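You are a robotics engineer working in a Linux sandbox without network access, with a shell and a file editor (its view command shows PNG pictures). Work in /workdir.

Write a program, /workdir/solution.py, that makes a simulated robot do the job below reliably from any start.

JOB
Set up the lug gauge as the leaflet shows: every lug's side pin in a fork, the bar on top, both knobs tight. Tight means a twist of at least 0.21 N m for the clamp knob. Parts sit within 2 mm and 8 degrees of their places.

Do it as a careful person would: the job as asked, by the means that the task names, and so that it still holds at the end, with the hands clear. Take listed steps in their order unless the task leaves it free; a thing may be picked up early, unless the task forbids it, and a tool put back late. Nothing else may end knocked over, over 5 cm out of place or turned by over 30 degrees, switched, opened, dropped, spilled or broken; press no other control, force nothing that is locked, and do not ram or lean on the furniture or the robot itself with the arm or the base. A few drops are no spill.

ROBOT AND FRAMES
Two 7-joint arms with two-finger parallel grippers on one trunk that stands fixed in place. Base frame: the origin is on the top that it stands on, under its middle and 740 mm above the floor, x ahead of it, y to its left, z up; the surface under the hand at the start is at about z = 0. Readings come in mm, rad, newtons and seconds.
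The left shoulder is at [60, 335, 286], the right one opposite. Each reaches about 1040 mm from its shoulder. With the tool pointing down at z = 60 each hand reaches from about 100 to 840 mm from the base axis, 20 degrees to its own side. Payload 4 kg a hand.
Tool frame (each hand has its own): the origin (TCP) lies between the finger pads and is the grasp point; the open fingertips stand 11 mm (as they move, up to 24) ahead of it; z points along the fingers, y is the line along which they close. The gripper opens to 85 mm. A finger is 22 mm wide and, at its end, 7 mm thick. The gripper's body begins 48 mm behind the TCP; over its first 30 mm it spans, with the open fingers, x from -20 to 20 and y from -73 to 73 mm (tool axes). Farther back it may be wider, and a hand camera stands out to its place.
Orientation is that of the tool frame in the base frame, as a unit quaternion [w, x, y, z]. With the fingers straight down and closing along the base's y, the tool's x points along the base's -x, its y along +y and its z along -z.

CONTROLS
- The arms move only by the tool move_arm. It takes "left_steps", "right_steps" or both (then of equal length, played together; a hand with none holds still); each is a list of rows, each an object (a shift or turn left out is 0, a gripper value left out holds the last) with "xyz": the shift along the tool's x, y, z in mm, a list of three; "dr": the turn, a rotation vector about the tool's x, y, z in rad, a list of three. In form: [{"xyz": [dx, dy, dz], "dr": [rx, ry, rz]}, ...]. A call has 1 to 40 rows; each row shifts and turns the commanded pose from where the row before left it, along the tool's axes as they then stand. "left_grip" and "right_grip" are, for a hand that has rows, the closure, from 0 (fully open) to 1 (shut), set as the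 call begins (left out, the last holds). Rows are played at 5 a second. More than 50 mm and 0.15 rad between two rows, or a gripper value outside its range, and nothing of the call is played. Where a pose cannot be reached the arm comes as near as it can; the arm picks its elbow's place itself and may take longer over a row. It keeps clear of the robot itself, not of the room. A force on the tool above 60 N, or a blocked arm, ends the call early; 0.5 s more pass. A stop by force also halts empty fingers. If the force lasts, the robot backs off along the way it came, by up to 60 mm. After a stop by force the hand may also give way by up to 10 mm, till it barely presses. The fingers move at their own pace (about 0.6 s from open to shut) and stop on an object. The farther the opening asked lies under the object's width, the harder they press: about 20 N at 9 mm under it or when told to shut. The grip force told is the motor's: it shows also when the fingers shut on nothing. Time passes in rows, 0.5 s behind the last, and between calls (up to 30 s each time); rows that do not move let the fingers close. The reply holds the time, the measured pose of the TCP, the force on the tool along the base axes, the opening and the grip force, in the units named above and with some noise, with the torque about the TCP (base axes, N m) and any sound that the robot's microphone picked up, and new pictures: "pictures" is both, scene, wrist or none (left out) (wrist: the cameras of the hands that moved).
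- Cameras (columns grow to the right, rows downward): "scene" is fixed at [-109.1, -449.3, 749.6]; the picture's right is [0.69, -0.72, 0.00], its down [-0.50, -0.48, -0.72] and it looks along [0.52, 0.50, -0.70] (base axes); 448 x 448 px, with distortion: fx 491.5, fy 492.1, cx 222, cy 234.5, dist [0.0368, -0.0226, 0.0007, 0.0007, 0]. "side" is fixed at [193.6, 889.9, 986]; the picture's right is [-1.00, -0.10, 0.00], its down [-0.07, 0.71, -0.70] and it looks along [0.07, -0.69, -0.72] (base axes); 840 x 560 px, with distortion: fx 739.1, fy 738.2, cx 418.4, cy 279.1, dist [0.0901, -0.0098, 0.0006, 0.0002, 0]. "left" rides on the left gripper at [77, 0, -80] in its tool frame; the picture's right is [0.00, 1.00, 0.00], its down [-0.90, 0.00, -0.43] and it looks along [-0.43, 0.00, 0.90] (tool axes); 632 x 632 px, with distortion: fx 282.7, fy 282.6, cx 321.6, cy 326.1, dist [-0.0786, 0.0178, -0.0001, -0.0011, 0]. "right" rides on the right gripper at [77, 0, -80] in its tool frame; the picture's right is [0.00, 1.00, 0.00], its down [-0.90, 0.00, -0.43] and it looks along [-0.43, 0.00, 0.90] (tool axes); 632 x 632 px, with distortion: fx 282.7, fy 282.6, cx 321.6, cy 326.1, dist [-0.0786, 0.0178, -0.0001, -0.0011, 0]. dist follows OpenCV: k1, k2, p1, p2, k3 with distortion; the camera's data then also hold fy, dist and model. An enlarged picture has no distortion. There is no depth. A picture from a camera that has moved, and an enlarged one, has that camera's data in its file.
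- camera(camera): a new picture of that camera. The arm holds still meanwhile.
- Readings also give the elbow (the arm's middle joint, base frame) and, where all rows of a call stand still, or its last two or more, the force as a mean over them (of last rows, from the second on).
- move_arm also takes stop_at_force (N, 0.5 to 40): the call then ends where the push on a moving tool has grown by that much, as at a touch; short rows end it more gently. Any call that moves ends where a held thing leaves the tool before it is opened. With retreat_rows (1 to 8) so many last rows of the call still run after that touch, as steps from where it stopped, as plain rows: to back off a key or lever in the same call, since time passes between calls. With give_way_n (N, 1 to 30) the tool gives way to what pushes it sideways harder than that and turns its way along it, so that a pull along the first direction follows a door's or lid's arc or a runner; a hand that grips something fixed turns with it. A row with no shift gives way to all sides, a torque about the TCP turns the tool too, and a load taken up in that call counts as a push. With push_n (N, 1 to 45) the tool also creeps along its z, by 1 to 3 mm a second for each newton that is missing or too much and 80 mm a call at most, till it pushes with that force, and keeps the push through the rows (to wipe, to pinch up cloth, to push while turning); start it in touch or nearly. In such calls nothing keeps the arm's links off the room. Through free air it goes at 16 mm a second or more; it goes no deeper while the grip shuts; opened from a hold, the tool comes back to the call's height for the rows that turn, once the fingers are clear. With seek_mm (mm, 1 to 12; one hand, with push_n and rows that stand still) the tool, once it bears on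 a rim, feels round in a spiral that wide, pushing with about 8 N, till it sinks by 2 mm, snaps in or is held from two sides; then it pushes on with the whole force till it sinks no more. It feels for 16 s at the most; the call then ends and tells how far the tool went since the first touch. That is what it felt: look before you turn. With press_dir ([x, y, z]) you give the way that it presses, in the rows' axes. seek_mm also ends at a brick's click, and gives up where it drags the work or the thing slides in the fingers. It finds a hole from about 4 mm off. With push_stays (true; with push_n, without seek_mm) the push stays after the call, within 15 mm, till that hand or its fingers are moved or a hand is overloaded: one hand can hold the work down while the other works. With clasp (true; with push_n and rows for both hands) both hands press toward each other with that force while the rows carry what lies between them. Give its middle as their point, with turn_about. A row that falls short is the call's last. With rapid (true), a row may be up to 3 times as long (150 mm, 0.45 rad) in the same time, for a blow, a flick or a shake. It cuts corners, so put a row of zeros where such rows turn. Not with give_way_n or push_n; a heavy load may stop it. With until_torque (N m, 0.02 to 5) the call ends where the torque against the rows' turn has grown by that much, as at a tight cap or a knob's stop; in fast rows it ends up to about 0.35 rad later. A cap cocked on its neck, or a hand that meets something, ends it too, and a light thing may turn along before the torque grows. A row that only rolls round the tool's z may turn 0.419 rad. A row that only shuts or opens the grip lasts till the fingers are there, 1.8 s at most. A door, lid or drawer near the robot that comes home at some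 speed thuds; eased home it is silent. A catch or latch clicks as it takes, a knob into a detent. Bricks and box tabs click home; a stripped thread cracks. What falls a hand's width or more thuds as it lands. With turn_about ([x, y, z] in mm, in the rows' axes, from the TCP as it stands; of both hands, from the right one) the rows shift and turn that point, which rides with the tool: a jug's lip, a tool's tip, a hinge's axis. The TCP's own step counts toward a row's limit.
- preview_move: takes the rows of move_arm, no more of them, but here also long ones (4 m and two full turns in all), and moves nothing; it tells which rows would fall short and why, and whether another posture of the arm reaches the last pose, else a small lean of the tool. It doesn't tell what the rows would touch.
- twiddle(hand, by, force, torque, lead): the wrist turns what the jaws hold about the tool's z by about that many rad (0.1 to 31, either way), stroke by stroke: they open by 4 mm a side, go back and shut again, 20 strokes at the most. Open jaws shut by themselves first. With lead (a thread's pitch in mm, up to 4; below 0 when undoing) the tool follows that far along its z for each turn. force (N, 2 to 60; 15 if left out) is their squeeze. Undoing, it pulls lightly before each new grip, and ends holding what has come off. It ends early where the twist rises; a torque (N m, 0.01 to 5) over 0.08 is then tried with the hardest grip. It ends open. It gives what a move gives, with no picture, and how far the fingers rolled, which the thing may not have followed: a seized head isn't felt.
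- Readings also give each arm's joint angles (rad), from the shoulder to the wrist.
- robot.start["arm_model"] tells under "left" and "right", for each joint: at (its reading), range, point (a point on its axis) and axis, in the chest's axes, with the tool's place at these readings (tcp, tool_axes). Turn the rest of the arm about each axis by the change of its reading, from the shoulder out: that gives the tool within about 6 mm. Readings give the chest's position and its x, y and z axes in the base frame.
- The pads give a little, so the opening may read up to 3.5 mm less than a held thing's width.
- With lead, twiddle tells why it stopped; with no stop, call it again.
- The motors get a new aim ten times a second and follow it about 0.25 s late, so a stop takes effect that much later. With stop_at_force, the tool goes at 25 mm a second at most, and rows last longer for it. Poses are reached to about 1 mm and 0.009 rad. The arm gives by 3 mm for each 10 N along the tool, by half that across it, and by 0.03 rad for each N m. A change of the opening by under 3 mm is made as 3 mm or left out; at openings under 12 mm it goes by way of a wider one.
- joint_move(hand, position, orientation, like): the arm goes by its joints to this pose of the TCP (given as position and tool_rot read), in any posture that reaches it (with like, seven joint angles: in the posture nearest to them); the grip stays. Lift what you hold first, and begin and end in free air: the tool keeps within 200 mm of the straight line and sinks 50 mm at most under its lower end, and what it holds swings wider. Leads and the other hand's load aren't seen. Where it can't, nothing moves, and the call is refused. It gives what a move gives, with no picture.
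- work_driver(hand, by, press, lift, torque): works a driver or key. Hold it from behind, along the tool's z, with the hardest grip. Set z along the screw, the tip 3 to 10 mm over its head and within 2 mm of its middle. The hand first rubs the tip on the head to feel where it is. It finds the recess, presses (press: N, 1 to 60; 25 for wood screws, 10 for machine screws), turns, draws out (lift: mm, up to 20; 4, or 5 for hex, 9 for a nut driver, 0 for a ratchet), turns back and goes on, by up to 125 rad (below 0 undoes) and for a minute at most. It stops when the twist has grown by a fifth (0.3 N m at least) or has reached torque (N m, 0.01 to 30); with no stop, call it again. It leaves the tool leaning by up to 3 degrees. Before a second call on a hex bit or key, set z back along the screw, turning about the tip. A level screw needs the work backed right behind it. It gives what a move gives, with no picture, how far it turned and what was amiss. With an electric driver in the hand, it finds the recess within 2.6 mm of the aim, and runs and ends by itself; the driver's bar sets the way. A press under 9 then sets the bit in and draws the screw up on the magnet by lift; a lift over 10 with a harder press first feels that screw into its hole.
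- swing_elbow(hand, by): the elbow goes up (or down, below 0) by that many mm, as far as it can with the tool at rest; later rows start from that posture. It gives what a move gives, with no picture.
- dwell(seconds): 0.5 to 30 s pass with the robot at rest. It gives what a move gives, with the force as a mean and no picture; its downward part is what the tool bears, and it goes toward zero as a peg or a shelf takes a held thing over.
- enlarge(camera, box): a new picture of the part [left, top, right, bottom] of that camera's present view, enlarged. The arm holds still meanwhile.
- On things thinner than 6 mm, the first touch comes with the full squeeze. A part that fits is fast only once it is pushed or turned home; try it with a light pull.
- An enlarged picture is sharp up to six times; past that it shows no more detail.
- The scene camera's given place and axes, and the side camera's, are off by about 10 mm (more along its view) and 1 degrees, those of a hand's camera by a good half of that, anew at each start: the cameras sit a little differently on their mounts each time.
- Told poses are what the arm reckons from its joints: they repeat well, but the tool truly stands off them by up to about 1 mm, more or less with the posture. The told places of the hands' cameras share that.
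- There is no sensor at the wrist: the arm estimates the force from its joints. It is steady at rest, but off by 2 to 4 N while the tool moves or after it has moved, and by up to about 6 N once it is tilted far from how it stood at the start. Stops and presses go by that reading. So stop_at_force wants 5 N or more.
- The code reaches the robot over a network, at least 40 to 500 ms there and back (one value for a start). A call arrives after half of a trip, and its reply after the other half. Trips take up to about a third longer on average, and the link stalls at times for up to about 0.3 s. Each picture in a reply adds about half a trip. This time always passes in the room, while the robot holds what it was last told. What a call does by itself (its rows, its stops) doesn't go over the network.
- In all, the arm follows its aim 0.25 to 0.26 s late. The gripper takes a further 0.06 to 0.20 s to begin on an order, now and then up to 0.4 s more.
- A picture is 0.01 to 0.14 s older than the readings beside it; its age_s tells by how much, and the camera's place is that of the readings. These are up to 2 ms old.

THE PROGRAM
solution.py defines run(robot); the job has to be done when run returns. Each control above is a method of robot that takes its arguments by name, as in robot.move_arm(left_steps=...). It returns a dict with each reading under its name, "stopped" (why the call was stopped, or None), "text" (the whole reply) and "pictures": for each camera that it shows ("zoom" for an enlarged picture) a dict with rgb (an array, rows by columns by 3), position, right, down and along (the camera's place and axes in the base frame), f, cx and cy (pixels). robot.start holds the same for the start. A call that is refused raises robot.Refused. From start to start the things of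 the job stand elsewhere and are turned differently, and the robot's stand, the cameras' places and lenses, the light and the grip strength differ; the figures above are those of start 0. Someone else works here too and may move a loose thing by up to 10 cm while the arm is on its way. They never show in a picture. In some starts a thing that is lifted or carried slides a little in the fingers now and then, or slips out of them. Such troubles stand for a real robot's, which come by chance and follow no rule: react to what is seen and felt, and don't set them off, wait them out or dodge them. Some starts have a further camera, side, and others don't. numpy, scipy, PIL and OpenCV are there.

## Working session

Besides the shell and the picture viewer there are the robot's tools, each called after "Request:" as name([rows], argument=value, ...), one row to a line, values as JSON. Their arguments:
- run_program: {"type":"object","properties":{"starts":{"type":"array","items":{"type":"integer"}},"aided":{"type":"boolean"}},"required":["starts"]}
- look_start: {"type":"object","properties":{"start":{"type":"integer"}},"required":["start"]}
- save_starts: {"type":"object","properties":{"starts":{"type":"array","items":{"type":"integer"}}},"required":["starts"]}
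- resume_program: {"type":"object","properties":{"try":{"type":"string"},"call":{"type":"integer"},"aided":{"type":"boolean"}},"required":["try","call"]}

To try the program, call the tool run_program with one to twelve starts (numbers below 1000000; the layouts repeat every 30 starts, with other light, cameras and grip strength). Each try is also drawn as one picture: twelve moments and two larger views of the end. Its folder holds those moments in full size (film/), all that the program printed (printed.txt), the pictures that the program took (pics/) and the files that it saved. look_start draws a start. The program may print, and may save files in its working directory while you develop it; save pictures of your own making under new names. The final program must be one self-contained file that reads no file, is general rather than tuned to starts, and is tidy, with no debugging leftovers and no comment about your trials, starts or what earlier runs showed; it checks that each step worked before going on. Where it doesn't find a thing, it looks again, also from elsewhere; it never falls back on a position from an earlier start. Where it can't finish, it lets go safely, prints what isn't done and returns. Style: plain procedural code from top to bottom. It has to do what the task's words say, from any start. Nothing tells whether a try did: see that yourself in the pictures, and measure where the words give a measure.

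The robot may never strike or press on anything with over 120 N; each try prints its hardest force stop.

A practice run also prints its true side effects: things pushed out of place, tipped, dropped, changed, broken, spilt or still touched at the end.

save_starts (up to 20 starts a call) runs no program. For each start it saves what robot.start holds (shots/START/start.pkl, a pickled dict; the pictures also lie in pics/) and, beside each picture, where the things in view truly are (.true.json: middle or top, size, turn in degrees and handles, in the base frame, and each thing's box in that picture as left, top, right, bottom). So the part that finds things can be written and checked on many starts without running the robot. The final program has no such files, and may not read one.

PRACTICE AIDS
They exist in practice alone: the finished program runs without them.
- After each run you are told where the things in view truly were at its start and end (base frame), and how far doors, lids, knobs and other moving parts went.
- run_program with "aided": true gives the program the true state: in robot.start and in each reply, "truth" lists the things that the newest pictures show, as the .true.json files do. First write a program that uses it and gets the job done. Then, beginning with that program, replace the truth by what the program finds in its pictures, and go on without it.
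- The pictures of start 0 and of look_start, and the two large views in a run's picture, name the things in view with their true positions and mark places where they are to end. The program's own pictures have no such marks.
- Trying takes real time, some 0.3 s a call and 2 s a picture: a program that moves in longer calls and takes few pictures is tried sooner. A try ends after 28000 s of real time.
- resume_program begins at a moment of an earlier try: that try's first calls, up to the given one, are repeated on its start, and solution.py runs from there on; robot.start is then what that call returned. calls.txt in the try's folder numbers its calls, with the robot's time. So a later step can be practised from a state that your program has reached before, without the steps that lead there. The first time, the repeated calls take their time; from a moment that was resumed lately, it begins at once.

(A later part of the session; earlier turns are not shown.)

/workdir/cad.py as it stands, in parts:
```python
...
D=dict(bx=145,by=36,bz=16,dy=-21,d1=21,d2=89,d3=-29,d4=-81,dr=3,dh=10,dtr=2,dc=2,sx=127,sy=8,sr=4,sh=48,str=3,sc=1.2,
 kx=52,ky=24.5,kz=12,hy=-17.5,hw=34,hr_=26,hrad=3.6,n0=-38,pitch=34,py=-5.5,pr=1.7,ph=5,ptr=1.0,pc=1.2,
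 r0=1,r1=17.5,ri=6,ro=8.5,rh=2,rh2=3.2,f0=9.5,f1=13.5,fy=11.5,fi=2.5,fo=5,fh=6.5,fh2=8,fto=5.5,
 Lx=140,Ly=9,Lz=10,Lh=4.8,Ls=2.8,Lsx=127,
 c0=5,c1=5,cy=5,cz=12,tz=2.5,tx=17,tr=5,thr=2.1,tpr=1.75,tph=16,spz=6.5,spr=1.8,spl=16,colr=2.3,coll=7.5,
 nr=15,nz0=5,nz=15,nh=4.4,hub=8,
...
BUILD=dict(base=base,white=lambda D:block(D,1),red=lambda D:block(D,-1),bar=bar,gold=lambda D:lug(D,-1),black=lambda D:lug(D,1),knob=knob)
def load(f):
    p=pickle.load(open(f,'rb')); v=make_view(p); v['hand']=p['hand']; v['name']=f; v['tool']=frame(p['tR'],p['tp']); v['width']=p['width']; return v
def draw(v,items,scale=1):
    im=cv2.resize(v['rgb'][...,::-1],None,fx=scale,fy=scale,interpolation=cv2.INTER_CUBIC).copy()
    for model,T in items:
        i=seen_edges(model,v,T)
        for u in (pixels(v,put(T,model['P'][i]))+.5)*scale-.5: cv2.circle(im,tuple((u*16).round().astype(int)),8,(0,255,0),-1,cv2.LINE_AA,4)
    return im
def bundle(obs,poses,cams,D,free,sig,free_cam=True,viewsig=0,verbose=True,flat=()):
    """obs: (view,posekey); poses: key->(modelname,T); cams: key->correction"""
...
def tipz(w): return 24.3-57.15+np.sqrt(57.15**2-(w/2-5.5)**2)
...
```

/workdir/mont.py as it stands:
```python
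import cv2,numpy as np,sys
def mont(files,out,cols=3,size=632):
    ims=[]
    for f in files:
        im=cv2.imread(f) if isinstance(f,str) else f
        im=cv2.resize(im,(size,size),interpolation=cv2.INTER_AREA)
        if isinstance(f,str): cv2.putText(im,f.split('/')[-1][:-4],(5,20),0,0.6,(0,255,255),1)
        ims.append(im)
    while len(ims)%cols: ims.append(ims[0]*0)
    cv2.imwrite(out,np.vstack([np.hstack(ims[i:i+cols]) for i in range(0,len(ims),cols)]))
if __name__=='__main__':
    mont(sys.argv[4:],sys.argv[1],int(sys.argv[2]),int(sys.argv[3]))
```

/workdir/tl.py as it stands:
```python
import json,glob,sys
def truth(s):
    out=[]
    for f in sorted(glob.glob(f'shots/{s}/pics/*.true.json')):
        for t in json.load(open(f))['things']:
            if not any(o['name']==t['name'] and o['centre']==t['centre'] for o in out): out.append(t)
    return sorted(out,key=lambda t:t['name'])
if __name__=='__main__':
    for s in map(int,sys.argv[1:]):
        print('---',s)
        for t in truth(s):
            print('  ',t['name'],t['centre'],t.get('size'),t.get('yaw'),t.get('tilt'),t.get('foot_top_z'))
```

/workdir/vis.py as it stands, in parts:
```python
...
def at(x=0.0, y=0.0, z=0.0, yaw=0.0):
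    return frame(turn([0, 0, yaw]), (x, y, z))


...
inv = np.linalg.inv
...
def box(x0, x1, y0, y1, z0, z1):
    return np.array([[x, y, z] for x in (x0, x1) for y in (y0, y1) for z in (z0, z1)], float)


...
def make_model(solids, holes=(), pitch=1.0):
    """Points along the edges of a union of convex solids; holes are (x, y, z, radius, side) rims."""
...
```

View /workdir/pics/a.png

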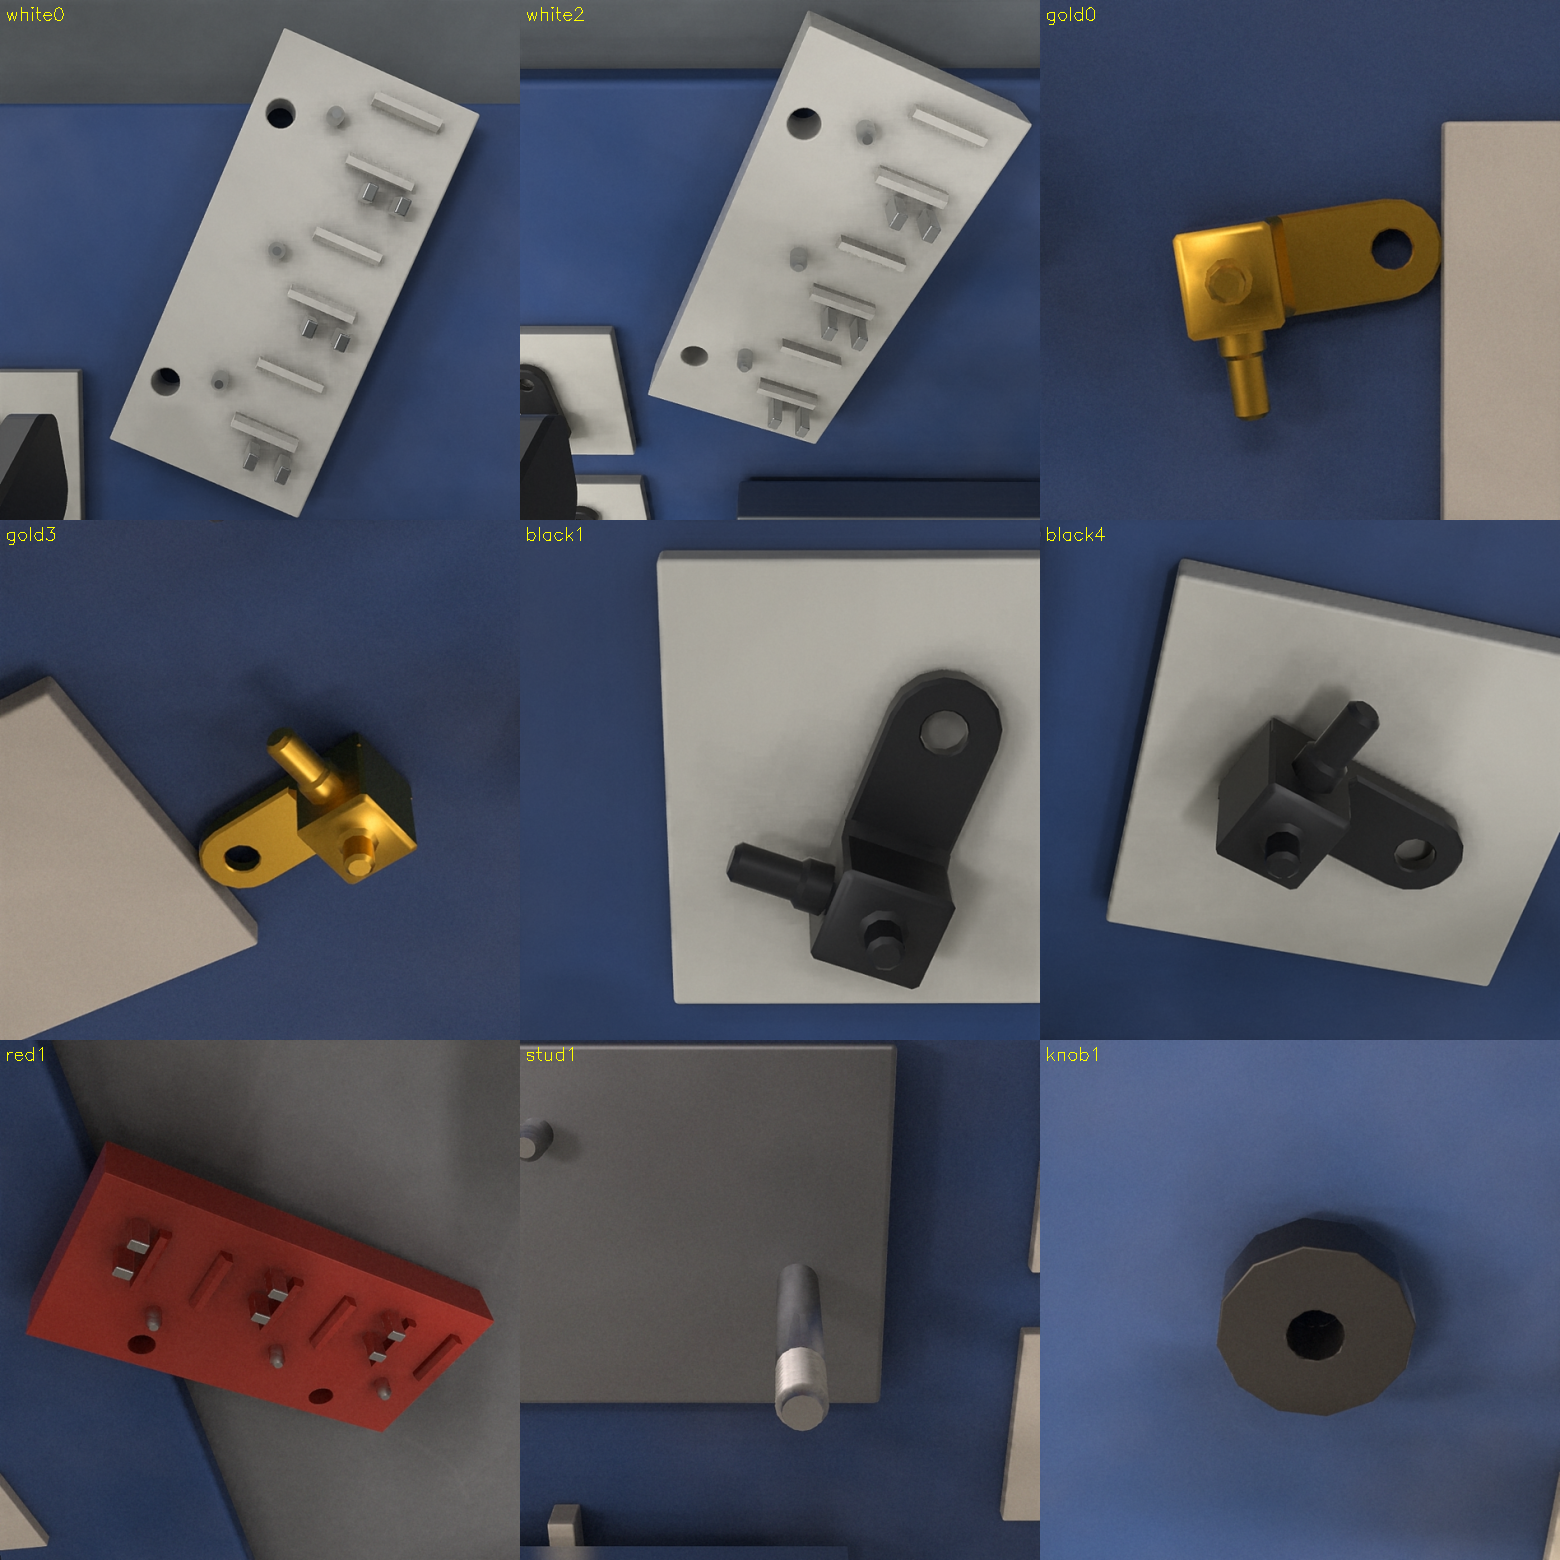

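View /workdir/pics/b.png

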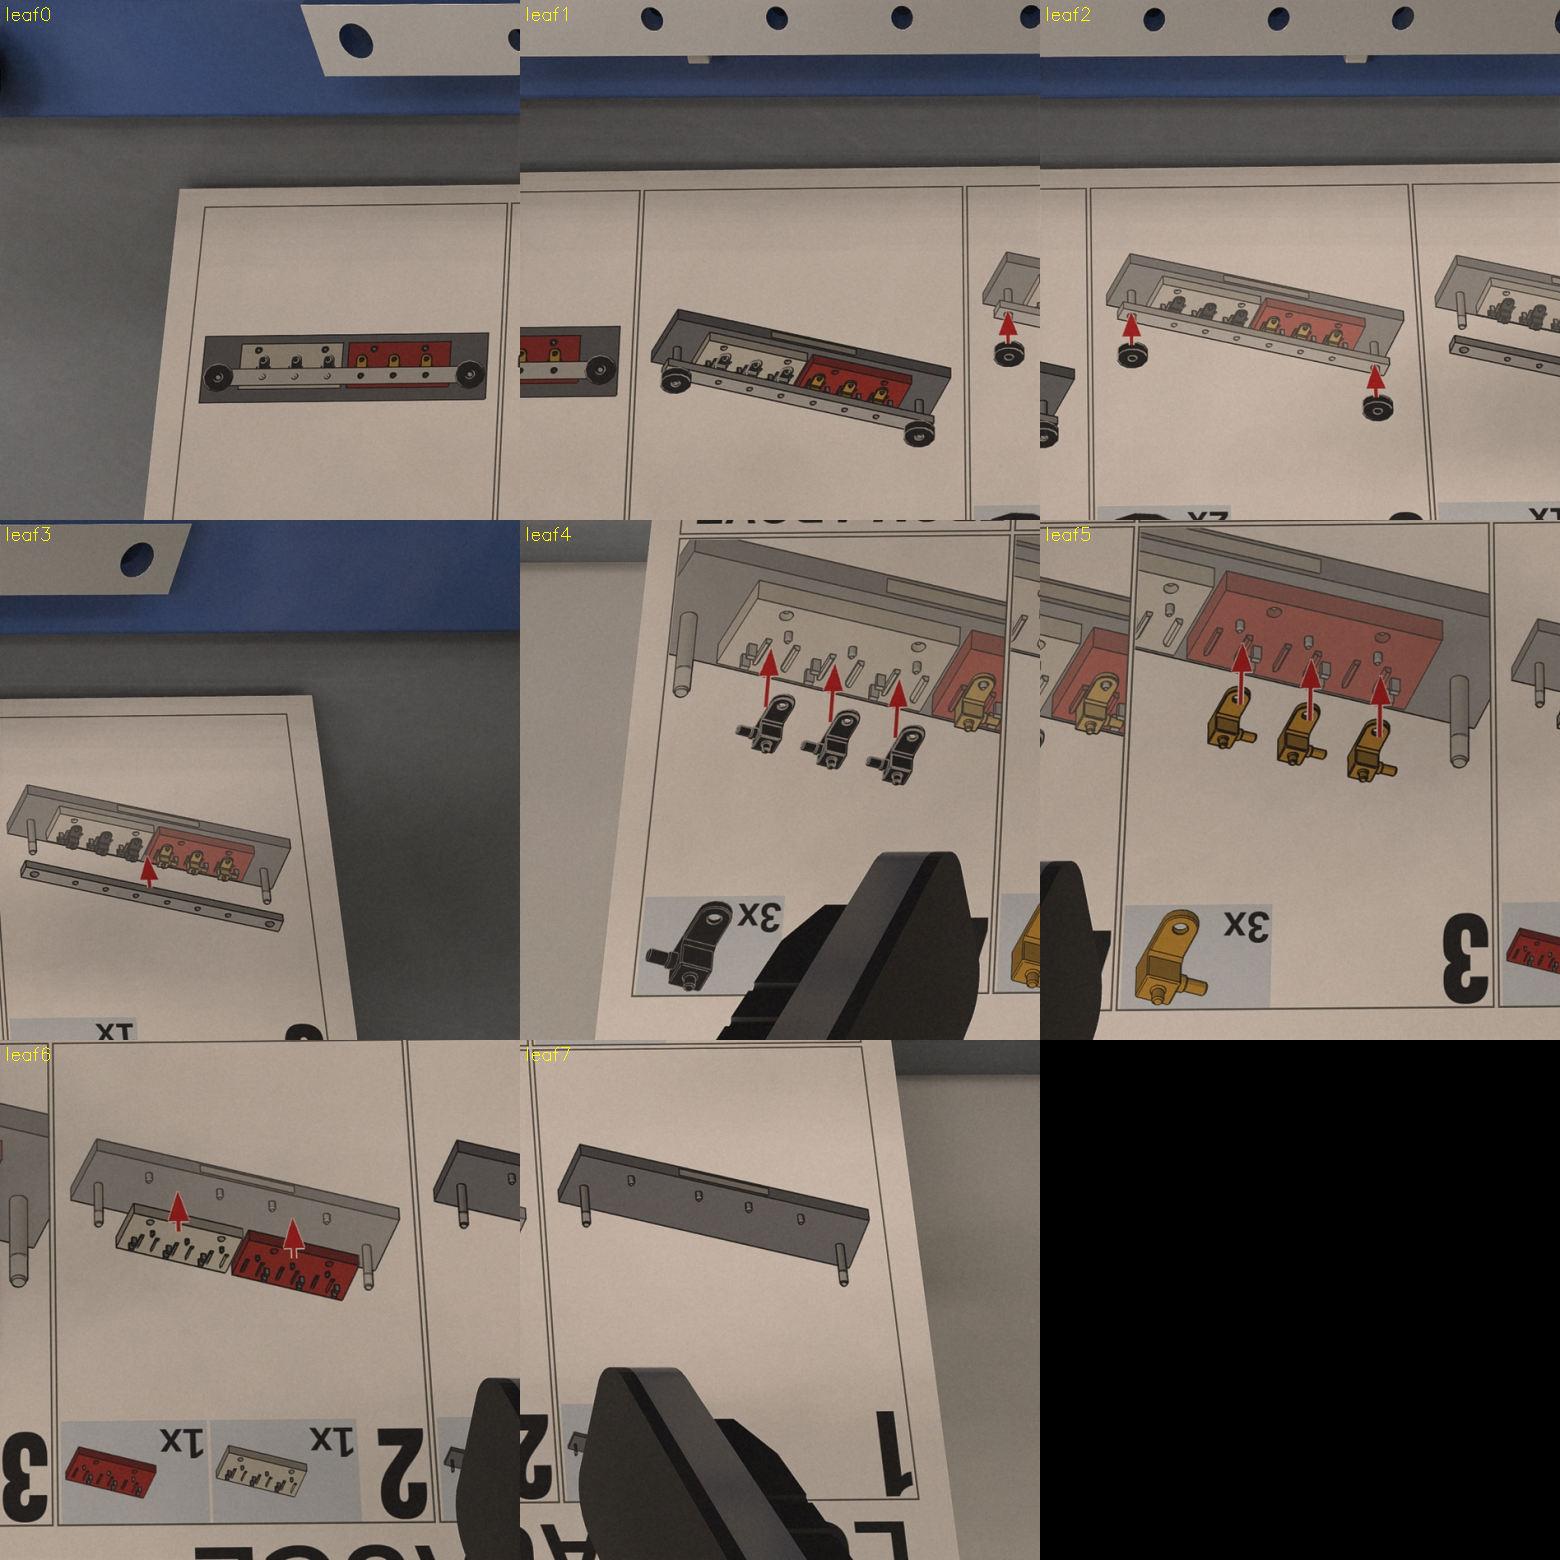

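```bash
cd /workdir && cat f7.py f3.py | head -90; python mont.py pics/a.png 3 520 runs/006_start3/left_cal{0,1,2,3}.png runs/006_start3/left_fin{0,2,4,6,7}.png; cat ex4.py
```

```text
from cad import *
from mont import mont
D4,cams,poses=pickle.load(open('f4.pkl','rb')); D.update(D4)
D.update(kz=12,pitch=34,n0=-38,f0=11.5,f1=15.5,fh=7.4,fh2=8,fi=2.6,fo=5.1,ri=6,ro=8.2,rh=2,rh2=3.5,r0=.5,r1=17,ph=5,pc=1.6,cz=11.5)
V=[load(f) for f in sorted(glob.glob('runs/005_start0/*.pkl')) if 'knob' not in f and 'stud5' not in f]
obs=[]
for v in V:
    v['cam']=v['hand']; k=v['name'].split('/')[-1][:-5]; obs.append((v,k))
flat=('white','black','gold','stud')
blk=['kz','hw','hr_','hy','hrad','n0','pitch','py','pr','ph','ptr','pc','r0','r1','ri','ro','rh','rh2','f0','f1','fy','fi','fo','fh','fh2','fto']
lg=['c0','cy','cz','tz','tx','tr','thr','tpr','tph','spz','spr','spl','colr','coll']
bundle(obs,poses,cams,D,[],[.3]*3,viewsig=.1,flat=flat,verbose=False)
TT=bundle(obs,poses,cams,D,blk+lg+['sr','str','sc'],[.3]*2+[.2]*3+[.12]*4,viewsig=.1,flat=flat)
M={k:BUILD[k](D) for k in BUILD}
pick=lambda n:[(v,k) for v,k in obs if v['name'].endswith(n+'.pkl')][0]
ims=[draw(v,[(M[poses[k][0]],TT(v,k))],3) for v,k in map(pick,('white5','red3'))]
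ims=[ims[0][400:1100,200:900],ims[1][100:800,300:1000]]
pickle.dump((D,cams,poses),open('f7.pkl','wb'))
# bar, base, knob
D1,cams,poses=pickle.load(open('f1.pkl','rb'))
import cad
def bar2(D):
    return make_model([box(-D['Lx'],D['Lx'],-D['Ly'],D['Ly'],D['Lz']-.05,D['Lz'])],[(k*D['Lsx'],0,D['Lz'],D['Lh'],1) for k in (-1,1)]+[(D['q%d'%k],0,D['Lz'],D['Ls'],1) for k in range(6)],1.5)
BUILD['bar']=bar2
D.update({'q%d'%k:(k-2.5)*33.7 for k in range(6)}); D.update(Lh=4.2,Ls=2.4,Lsx=128,gc=4.9,gt=6.6)
V=[load(f) for f in sorted(glob.glob('runs/006_start3/*_cal*.pkl'))]
obs=[]
G=lambda w: make_model([np.array([[x,m*(w/2+y),tipz(w)+z] for x in (-12,12) for y,z in ((-1,1),(9,1),(16,-8),(60,-70),(-1,-70))]) for m in (1,-1)],pitch=50)
for h in ('left','right'):
    poses[h+'bar']=('bar',at(*poses[h+'bar'][1][:3,3],np.radians(-91.8)))
for v in V:
    v['cam']=v['hand']; obs+=[(v,k) for k in poses if k.startswith(v['hand'])]; v['covers']=[(G(85),inv(v['told']@cams[v['hand']])@v['tool'],0)]
K=[load(f) for f in sorted(glob.glob('runs/006_start3/knob*.pkl'))]
poses['knob']=('knob',at(307,-270,10,np.radians(-83)))
for v in K: v['cam']='right'; obs.append((v,'knob'))
flat=list(poses)
bundle(obs,poses,cams,D,[],[1,1,.5,.5],flat=flat,verbose=False)
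TT=bundle(obs,poses,cams,D,['bx','by','sh','sx','sy','dy','dh','d1','d2','d3','d4','dr','dtr','dc','Lh','Ls','Lsx','Lx','Ly','nr','nh','nz0']+['q%d'%k for k in range(6)],[.5]*3+[.3]*4,viewsig=0.05,flat=flat)
ims+=[draw(v,[(knob(D),TT(v,'knob'))],3)[550:1450,550:1450] for v in (K[1],K[2])]
mont(ims,'pics/a.png',2,600)
from cad import *
from mont import mont
D.update(bz=15,sh=49,sx=128,sy=9,dy=-20,dh=10,dtr=1.6,hrad=3.2)
V=[load(f) for f in sorted(glob.glob('runs/005_start0/*.pkl')) if 'knob' not in f and 'stud5' not in f]
def lugpose(c,yaw,m): return at(c[0],c[1],c[2]-8,np.radians(yaw))@at(-8.5,-m*5.5,0)
poses={'white':('white',at(213,-143,10,np.radians(-23))),'black':('black',lugpose((322,-225,22),160,1)),'gold':('gold',lugpose((257,142,18),98,-1)),'stud':('base',at(335,-20,25,-np.pi/2)),
 'red':('red',at(139,101,16,np.radians(140))@frame(turn([0,.1,0]))@at(0,0,-10))}
obs=[]
for v in V:
    v['cam']=v['hand']; k=v['name'].split('/')[-1][:-5]; obs.append((v,k))
cams={'left':np.eye(4),'right':np.eye(4)}
bundle(obs,poses,cams,D,[],[4]*6+[2]*6+[1]*6)
blk=['kz','hw','hr_','hy','hrad','n0','pitch','py','pr','ph','ptr','r0','r1','ri','ro','rh','rh2','f0','f1','fy','fi','fo','fh','fh2','fto']
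lg=['c0','cy','cz','tz','tx','tr','thr','tpr','tph','spz','spr','spl','colr','coll']
bundle(obs,poses,cams,D,blk+lg,[.7]*4+[.4]*4,viewsig=.1)
TT=bundle(obs,poses,cams,D,blk+lg+['sr','str','sc'],[.25]*4+[.15]*4,viewsig=.1)
M={k:BUILD[k](D) for k in BUILD}
pick=lambda n:[(v,k) for v,k in obs if v['name'].endswith(n+'.pkl')][0]
mont([draw(v,[(M[poses[k][0]],TT(v,k))],2) for v,k in map(pick,('white5','red3','gold3','black5'))],'pics/a.png',2,900)
pickle.dump((D,cams,poses),open('f3.pkl','wb'))
def show(tag,r,h='left'):
    print(tag,r['time_s'],r[h+'_position'],r[h+'_tool_rot'],r[h+'_wrist_force'],r[h+'_joint angles'],r[h+'_width'],r['stopped']); S['last']=r
def run(robot):
    S['last']=robot.start
    goto(robot,'right',[350,-420,330],DOWN)
    goto(robot,'left',[380,80,120],Rz(np.pi/2)@DOWN)
    for i in range(2): show('dwell',robot.dwell(seconds=1))
    for i in range(2): show('zero',robot.move_arm(left_steps=[{},{}]))
    for ax in range(3):
        for sg in (1,-1):
            for i in range(6):
                d=[0,0,0]; d[ax]=0.3*sg
                show(f'ax{ax}{sg:+d}',robot.move_arm(left_steps=[{'xyz':d}]))
    for sg in (1,-1):
        for i in range(5): show(f'rz{sg:+d}',robot.move_arm(left_steps=[{'dr':[0,0,0.004*sg]}]))
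    for i in range(3):
        show('up',robot.move_arm(left_steps=[{'xyz':[0,0,-10]}]))
        show('down',robot.move_arm(left_steps=[{'xyz':[0,0,10]}]))
    for i in range(10): show('down',robot.move_arm(left_steps=[{'xyz':[0,0,2]}]))
    r=robot.move_arm(left_steps=[{},{},{}],pictures='wrist'); print(r['text']); print(list(r.keys()))
    print(robot.preview_move(left_steps=[{'dr':[0,0,3]}]))
    print(robot.preview_move(left_steps=[{'dr':[0,0,1]}]))
    p,R=cam_pose([347,0,18],190,np.radians(45),np.radians(20)); goto(robot,'left',p,R); shot(robot,'left','label',[347,0,18],55)
```

View /workdir/pics/a.png

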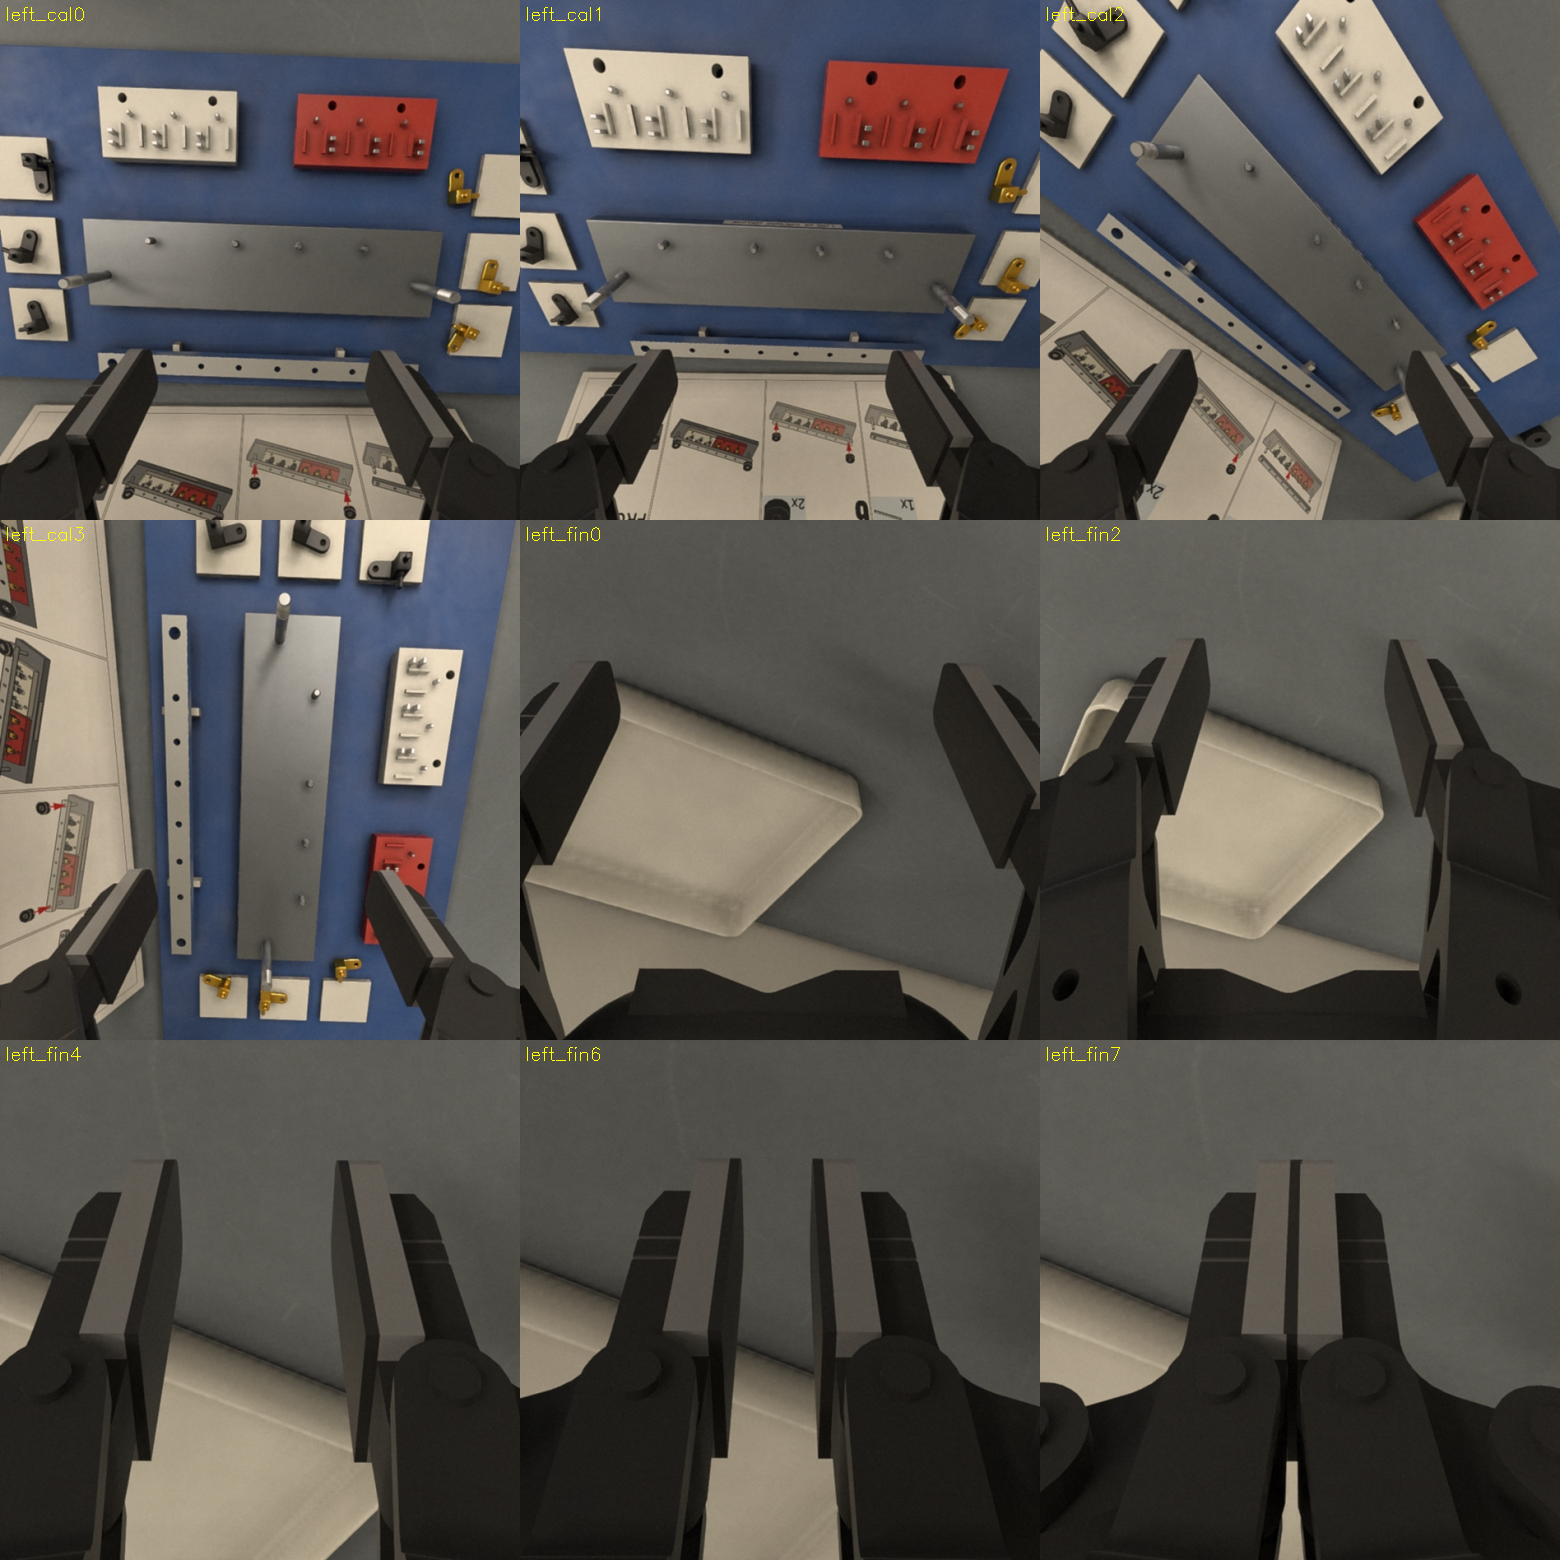

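```bash
cd /workdir && export OMP_NUM_THREADS=1 OPENBLAS_NUM_THREADS=1 && python - <<'E'
from tl import truth
import collections
c=collections.Counter()
for s in range(30):
    for t in truth(s): c[t['name'],str(t.get('size'))]+=1
for k,v in sorted(c.items()): print(k,v)
E
python tl.py 3
cat > g1.py <<'E'
from cad import *
from mont import mont
D7,_,_=pickle.load(open('f7.pkl','rb')); D.update(D7)
print({k:round(float(v),2) for k,v in D.items()})
D1,cams,poses=pickle.load(open('f1.pkl','rb'))
print(poses.keys())
E
python g1.py
```

```text
('clamp knob', '[30.0, 30.0, 15.0]') 60
('gauge bar', '[280.0, 18.0, 10.0]') 30
('gauge base', '[290.0, 72.0, 64.0]') 30
('gauge kit board', '[660.0, 280.0, 18.0]') 30
('gauge leaflet', '[420.0, 193.0, 265.0]') 30
('nest block', '[104.0, 49.0, 20.0]') 60
('plated lug', '[27.0, 21.0, 16.0]') 180
('white tray', '[230.0, 230.0, 30.0]') 7
('yellow cloth', 'None') 8
--- 3
   clamp knob [347.0, 345.0, 8.0] [30.0, 30.0, 15.0] -104.0 0 [0.0, 15.0]
   clamp knob [307.0, -270.0, 18.0] [30.0, 30.0, 15.0] -83.0 0 [10.0, 25.0]
   gauge bar [470.0, -6.0, 23.0] [280.0, 18.0, 10.0] -92.0 0 [18.0, 28.0]
   gauge base [383.0, -3.0, 42.0] [290.0, 72.0, 64.0] -92.0 0 [10.0, 74.0]
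   gauge kit board [358.0, -2.0, 9.0] [660.0, 280.0, 18.0] -92.0 0 [0.0, 18.0]
   gauge leaflet [620.0, -20.0, 133.0] [420.0, 193.0, 265.0] -90.0 0 [0.0, 265.0]
   nest block [278.0, 75.0, 20.0] [104.0, 49.0, 20.0] -92.0 0 [10.0, 30.0]
   nest block [273.0, -74.0, 20.0] [104.0, 49.0, 20.0] -92.0 0 [10.0, 30.0]
   plated lug [443.0, 171.0, 22.0] [27.0, 21.0, 16.0] -23.0 0 [14.0, 30.0]
   plated lug [315.0, 162.0, 18.0] [27.0, 21.0, 16.0] -175.0 0 [10.0, 26.0]
   plated lug [389.0, 198.0, 22.0] [27.0, 21.0, 16.0] 174.0 0 [14.0, 30.0]
   plated lug [428.0, -209.0, 22.0] [27.0, 21.0, 16.0] -168.0 0 [14.0, 30.0]
   plated lug [363.0, -207.0, 22.0] [27.0, 21.0, 16.0] 158.0 0 [14.0, 30.0]
   plated lug [308.0, -178.0, 22.0] [27.0, 21.0, 16.0] 0.0 0 [14.0, 30.0]
{'bx': 145.0, 'by': 36.0, 'bz': 15.0, 'dy': -20.0, 'd1': 21.0, 'd2': 89.0, 'd3': -29.0, 'd4': -81.0, 'dr': 3.0, 'dh': 10.0, 'dtr': 1.6, 'dc': 2.0, 'sx': 128.0, 'sy': 9.0, 'sr': 3.98, 'sh': 49.0, 'str': 3.08, 'sc': 2.1, 'kx': 52.0, 'ky': 24.5, 'kz': 11.77, 'hy': -17.51, 'hw': 34.01, 'hr_': 26.02, 'hrad': 3.36, 'n0': -38.03, 'pitch': 33.97, 'py': -5.87, 'pr': 2.01, 'ph': 5.17, 'ptr': 1.03, 'pc': 1.71, 'r0': 0.52, 'r1': 16.67, 'ri': 5.84, 'ro': 7.87, 'rh': 2.03, 'rh2': 3.17, 'f0': 11.12, 'f1': 14.91, 'fy': 11.53, 'fi': 2.7, 'fo': 5.24, 'fh': 7.55, 'fh2': 7.58, 'fto': 5.08, 'Lx': 140.0, 'Ly': 9.0, 'Lz': 10.0, 'Lh': 4.8, 'Ls': 2.8, 'Lsx': 127.0, 'c0': 5.01, 'c1': 5.0, 'cy': 5.51, 'cz': 11.15, 'tz': 2.36, 'tx': 17.55, 'tr': 5.5, 'thr': 2.23, 'tpr': 1.79, 'tph': 15.85, 'spz': 6.63, 'spr': 1.95, 'spl': 15.16, 'colr': 2.58, 'coll': 8.03, 'nr': 15.0, 'nz0': 5.0, 'nz': 15.0, 'nh': 4.4, 'hub': 8.0, 'gx': 11.0, 'gt': 7.5, 'gl': 37.5, 'gz': 24.0, 'gi': 0.0, 'gc': 3.0}
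dict_keys(['leftbase', 'leftbar', 'leftred', 'leftwhite', 'rightbase', 'rightbar', 'rightred', 'rightwhite'])
```

```bash
cd /workdir && export OMP_NUM_THREADS=1 OPENBLAS_NUM_THREADS=1 && cat > g1.py <<'E'
from cad import *
from mont import mont
D7,_,_=pickle.load(open('f7.pkl','rb')); D.update(D7)
D1,cams,poses=pickle.load(open('f1.pkl','rb'))
def bar2(D):
    return make_model([box(-D['Lx'],D['Lx'],-D['Ly'],D['Ly'],D['Lz']-.05,D['Lz'])],[(k*D['Lsx'],0,D['Lz'],D['Lh'],1) for k in (-1,1)]+[(D['q%d'%k],0,D['Lz'],D['Ls'],1) for k in range(6)],1.5)
BUILD['bar']=bar2
D.update({'q%d'%k:(k-2.5)*33.7 for k in range(6)}); D.update(Lh=4.2,Ls=2.4,Lsx=128,gc=4.9,gt=6.6)
V=[load(f) for f in sorted(glob.glob('runs/006_start3/*_cal*.pkl'))]
obs=[]
G=lambda w: make_model([np.array([[x,m*(w/2+y),tipz(w)+z] for x in (-12,12) for y,z in ((-1,1),(9,1),(16,-8),(60,-70),(-1,-70))]) for m in (1,-1)],pitch=50)
for h in ('left','right'):
    poses[h+'bar']=('bar',at(*poses[h+'bar'][1][:3,3],np.radians(-91.8)))
for v in V:
    v['cam']=v['hand']; obs+=[(v,k) for k in poses if k.startswith(v['hand'])]; v['covers']=[(G(85),inv(v['told']@cams[v['hand']])@v['tool'],0)]
flat=list(poses)
bundle(obs,poses,cams,D,[],[1,1,.5,.5],flat=flat,verbose=False)
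TT=bundle(obs,poses,cams,D,['n0','pitch','hw','hr_','hy','py','fy','sx','sy','dy','d1','d2','d3','d4','Lsx']+['q%d'%k for k in range(6)],[1]*3+[.5]*3+[.3]*4,viewsig=0.05,flat=flat)
v=V[0]
im=draw(v,[(BUILD[poses[k][0]](D),TT(v,k)) for k in poses if k.startswith('left')],3)
cv2.imwrite('pics/a.png',im[200:1500,100:1800])
E
python g1.py
```

```text
rms,q [0.31 0.64]
leftbase [382.8   -2.3   25.24] [  0.19   0.13 -91.86]
leftbar [469.71  -5.06  18.06] [  0.     0.   -91.87]
leftred [277.62  76.05  10.59] [ -0.55   0.15 -91.84]
leftwhite [272.79 -73.82  10.43] [ -0.11   0.22 -91.87]
rightbase [383.08  -2.95  24.99] [  0.26  -0.13 -91.62]
rightbar [470.1  -5.4  17.9] [  0.    -0.   -91.61]
rightred [277.42  75.07   9.87] [ -0.47  -0.31 -91.47]
rightwhite [273.38 -75.    10.21] [ -0.14  -0.15 -91.52]
left [ 1.49 -0.34  9.28] [-0.5  -0.17 -0.3 ]
right [-0.96 -2.92  0.64] [-0.04 -0.38 -0.08]
{'n0': -38.17, 'pitch': 32.98, 'hw': 33.98, 'hr_': 26.01, 'hy': -17.45, 'py': -6.03, 'fy': 11.53, 'sx': 128.22, 'sy': 9.21, 'dy': -19.91, 'd1': 21.01, 'd2': 89.02, 'd3': -29.02, 'd4': -80.93, 'Lsx': 128.1, 'q0': -83.03, 'q1': -50.01, 'q2': -16.95, 'q3': 17.07, 'q4': 50.12, 'q5': 83.13}
```

View /workdir/pics/a.png

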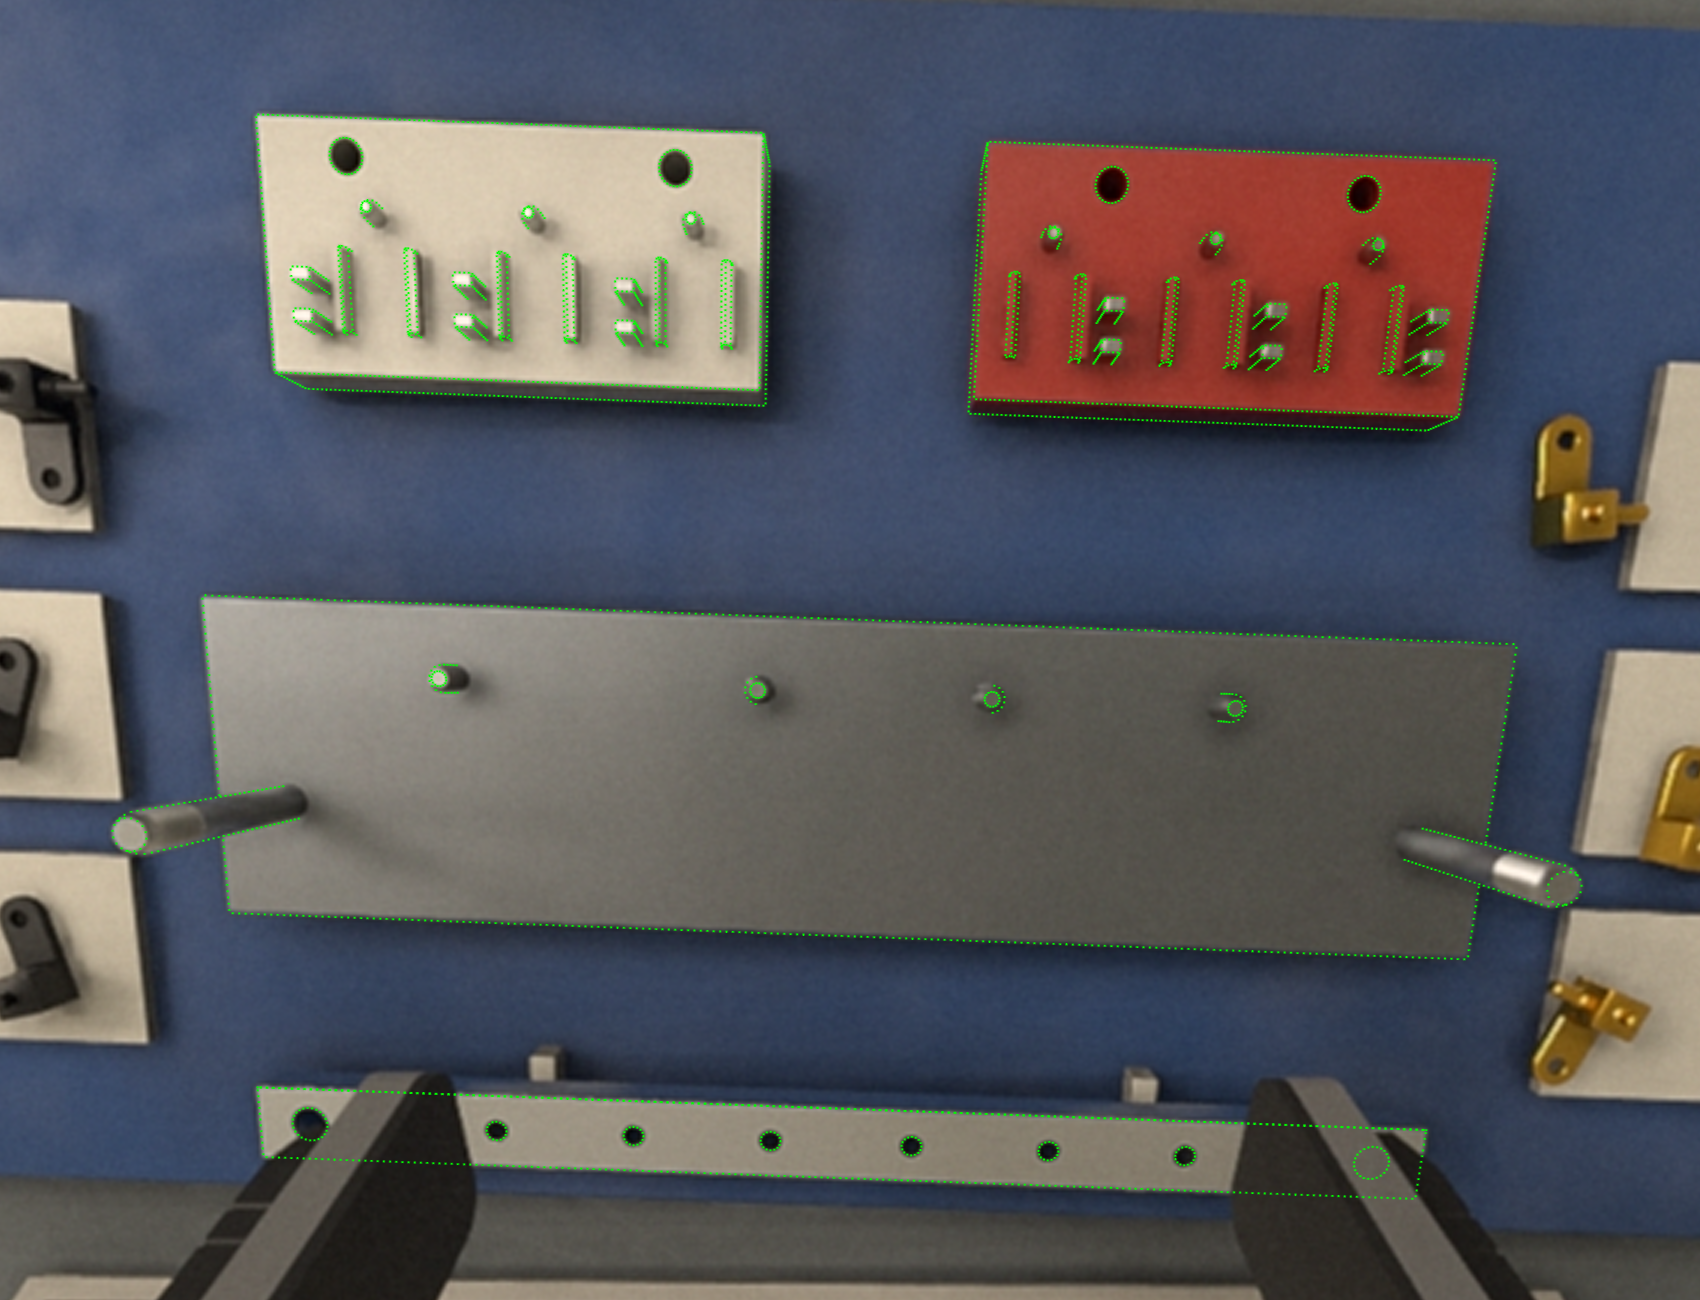

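```bash
cd /workdir && python - <<'E'
import pickle,cv2,numpy as np
from mont import mont
ims=[]
for s in range(30):
    d=pickle.load(open(f'shots/{s}/start.pkl','rb'))
    im=d['pictures']['left']['rgb'][...,::-1].copy(); cv2.putText(im,str(s),(10,600),0,2,(0,255,255),3); ims.append(im)
    print(s,d['left_position'],d['right_position'],d['left_joint angles'],d['chest position'])
mont(ims,'pics/a.png',6,330)
E
```

```text
0 [432.3, 155.6, 330.4] [479.8, -255.5, 287.2] [-0.073, 0.318, -0.703, 1.484, 0.204, 1.415, 2.503] [0.0, -0.1, 285.9]
1 [418.1, 192.0, 274.6] [431.2, -160.8, 319.5] [-0.159, 0.281, -0.674, 1.705, 0.185, 1.218, 2.583] [-0.0, -0.1, 286.0]
2 [444.4, 441.7, 287.5] [453.4, -77.4, 319.0] [0.538, 0.38, 1.157, 1.669, -0.358, 1.328, -2.461] [0.0, -0.1, 285.8]
3 [424.2, 177.2, 329.3] [434.7, -149.9, 334.8] [0.028, 0.241, -0.471, 1.539, 0.112, 1.389, 2.634] [-0.1, -0.0, 286.0]
4 [416.1, 194.8, 352.7] [415.6, -196.5, 331.1] [-0.033, 0.197, -0.489, 1.515, 0.093, 1.452, 2.684] [0.0, 0.2, 285.8]
5 [342.8, 155.4, 352.7] [432.9, -154.4, 263.6] [0.136, 0.068, -0.445, 1.648, 0.03, 1.431, 2.557] [-0.1, -0.0, 285.7]
6 [416.1, 194.3, 276.1] [427.0, -171.0, 345.8] [-0.106, 0.26, -0.59, 1.709, 0.152, 1.218, 2.621] [-0.1, 0.1, 285.8]
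7 [484.8, 441.4, 303.3] [376.3, -11.4, 289.7] [0.435, 0.449, 1.065, 1.504, -0.394, 1.421, -2.494] [0.1, 0.2, 285.8]
8 [401.8, 223.9, 353.0] [430.9, -162.6, 300.4] [-0.698, 0.553, -1.635, 1.566, 0.553, 1.607, 2.217] [-0.0, 0.1, 285.7]
9 [396.9, 448.7, 304.7] [373.3, -44.7, 335.2] [0.188, 0.138, 0.614, 1.74, -0.082, 1.29, -2.698] [0.0, 0.1, 285.6]
10 [430.0, 162.5, 310.0] [499.1, -215.0, 259.6] [-0.03, 0.298, -0.606, 1.553, 0.173, 1.344, 2.546] [0.1, 0.0, 285.9]
11 [363.4, 97.0, 342.7] [506.4, -289.0, 280.8] [0.431, 0.185, -0.271, 1.545, 0.051, 1.419, 2.436] [-0.1, 0.2, 285.9]
12 [504.2, 307.0, 301.2] [448.3, -102.4, 273.7] [-0.642, 0.599, -1.206, 1.442, 0.559, 1.477, 2.588] [-0.1, 0.1, 285.6]
13 [429.4, 332.8, 315.2] [455.3, -63.0, 271.5] [-0.949, 0.689, -1.684, 1.639, 0.686, 1.59, 2.388] [0.1, -0.2, 285.8]
14 [461.5, 459.2, 283.8] [374.8, 27.7, 354.3] [0.419, 0.417, 1.068, 1.611, -0.374, 1.335, -2.438] [-0.0, 0.1, 285.9]
15 [435.1, 148.6, 348.4] [415.9, -196.3, 343.0] [-0.047, 0.325, -0.703, 1.415, 0.208, 1.478, 2.492] [0.0, -0.0, 286.0]
16 [440.6, 131.9, 319.4] [468.5, -275.9, 282.4] [0.113, 0.335, -0.517, 1.459, 0.166, 1.391, 2.506] [0.2, 0.2, 285.8]
17 [430.5, 161.9, 315.8] [427.5, -169.4, 299.3] [-0.033, 0.297, -0.616, 1.536, 0.175, 1.363, 2.545] [-0.1, 0.1, 285.8]
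18 [480.5, 440.3, 296.1] [376.0, -12.7, 250.8] [0.38, 0.405, 0.944, 1.536, -0.332, 1.37, -2.552] [0.1, 0.0, 285.9]
19 [424.7, 176.9, 320.8] [420.7, -186.3, 338.6] [-0.12, 0.276, -0.679, 1.557, 0.176, 1.37, 2.567] [0.0, -0.1, 285.8]
20 [447.4, 104.8, 280.9] [452.7, -301.0, 336.8] [0.147, 0.415, -0.562, 1.487, 0.223, 1.304, 2.412] [-0.2, 0.1, 285.7]
21 [438.4, 321.2, 347.9] [448.4, -102.1, 324.0] [-0.888, 0.449, -1.375, 1.524, 0.438, 1.529, 2.656] [-0.1, -0.0, 285.9]
22 [409.1, 209.6, 334.6] [367.3, -82.1, 356.3] [-0.031, 0.169, -0.431, 1.6, 0.072, 1.388, 2.735] [0.1, -0.0, 285.8]
23 [430.9, 159.9, 322.9] [480.9, -253.1, 338.9] [-0.028, 0.297, -0.614, 1.515, 0.171, 1.384, 2.543] [0.1, 0.1, 285.9]
24 [471.7, 269.1, 357.3] [431.3, -160.8, 307.9] [-0.51, 0.394, -0.995, 1.386, 0.332, 1.536, 2.683] [0.0, -0.3, 285.7]
25 [424.0, 177.8, 272.3] [497.4, -219.6, 272.8] [-0.145, 0.323, -0.716, 1.676, 0.223, 1.227, 2.52] [-0.0, 0.0, 285.8]
26 [432.4, 156.6, 325.9] [434.9, -147.7, 345.8] [0.059, 0.286, -0.506, 1.499, 0.14, 1.393, 2.569] [-0.0, -0.0, 285.9]
27 [444.1, 120.9, 336.6] [480.3, -254.8, 319.6] [0.215, 0.333, -0.403, 1.389, 0.127, 1.445, 2.524] [-0.1, -0.0, 285.9]
28 [390.3, 243.1, 318.7] [445.9, -113.2, 330.2] [-0.805, 0.55, -1.648, 1.703, 0.55, 1.496, 2.241] [-0.0, 0.1, 285.7]
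29 [405.3, 216.9, 356.4] [448.2, -103.2, 292.2] [0.023, 0.138, -0.339, 1.559, 0.047, 1.452, 2.777] [-0.0, 0.0, 285.8]
```

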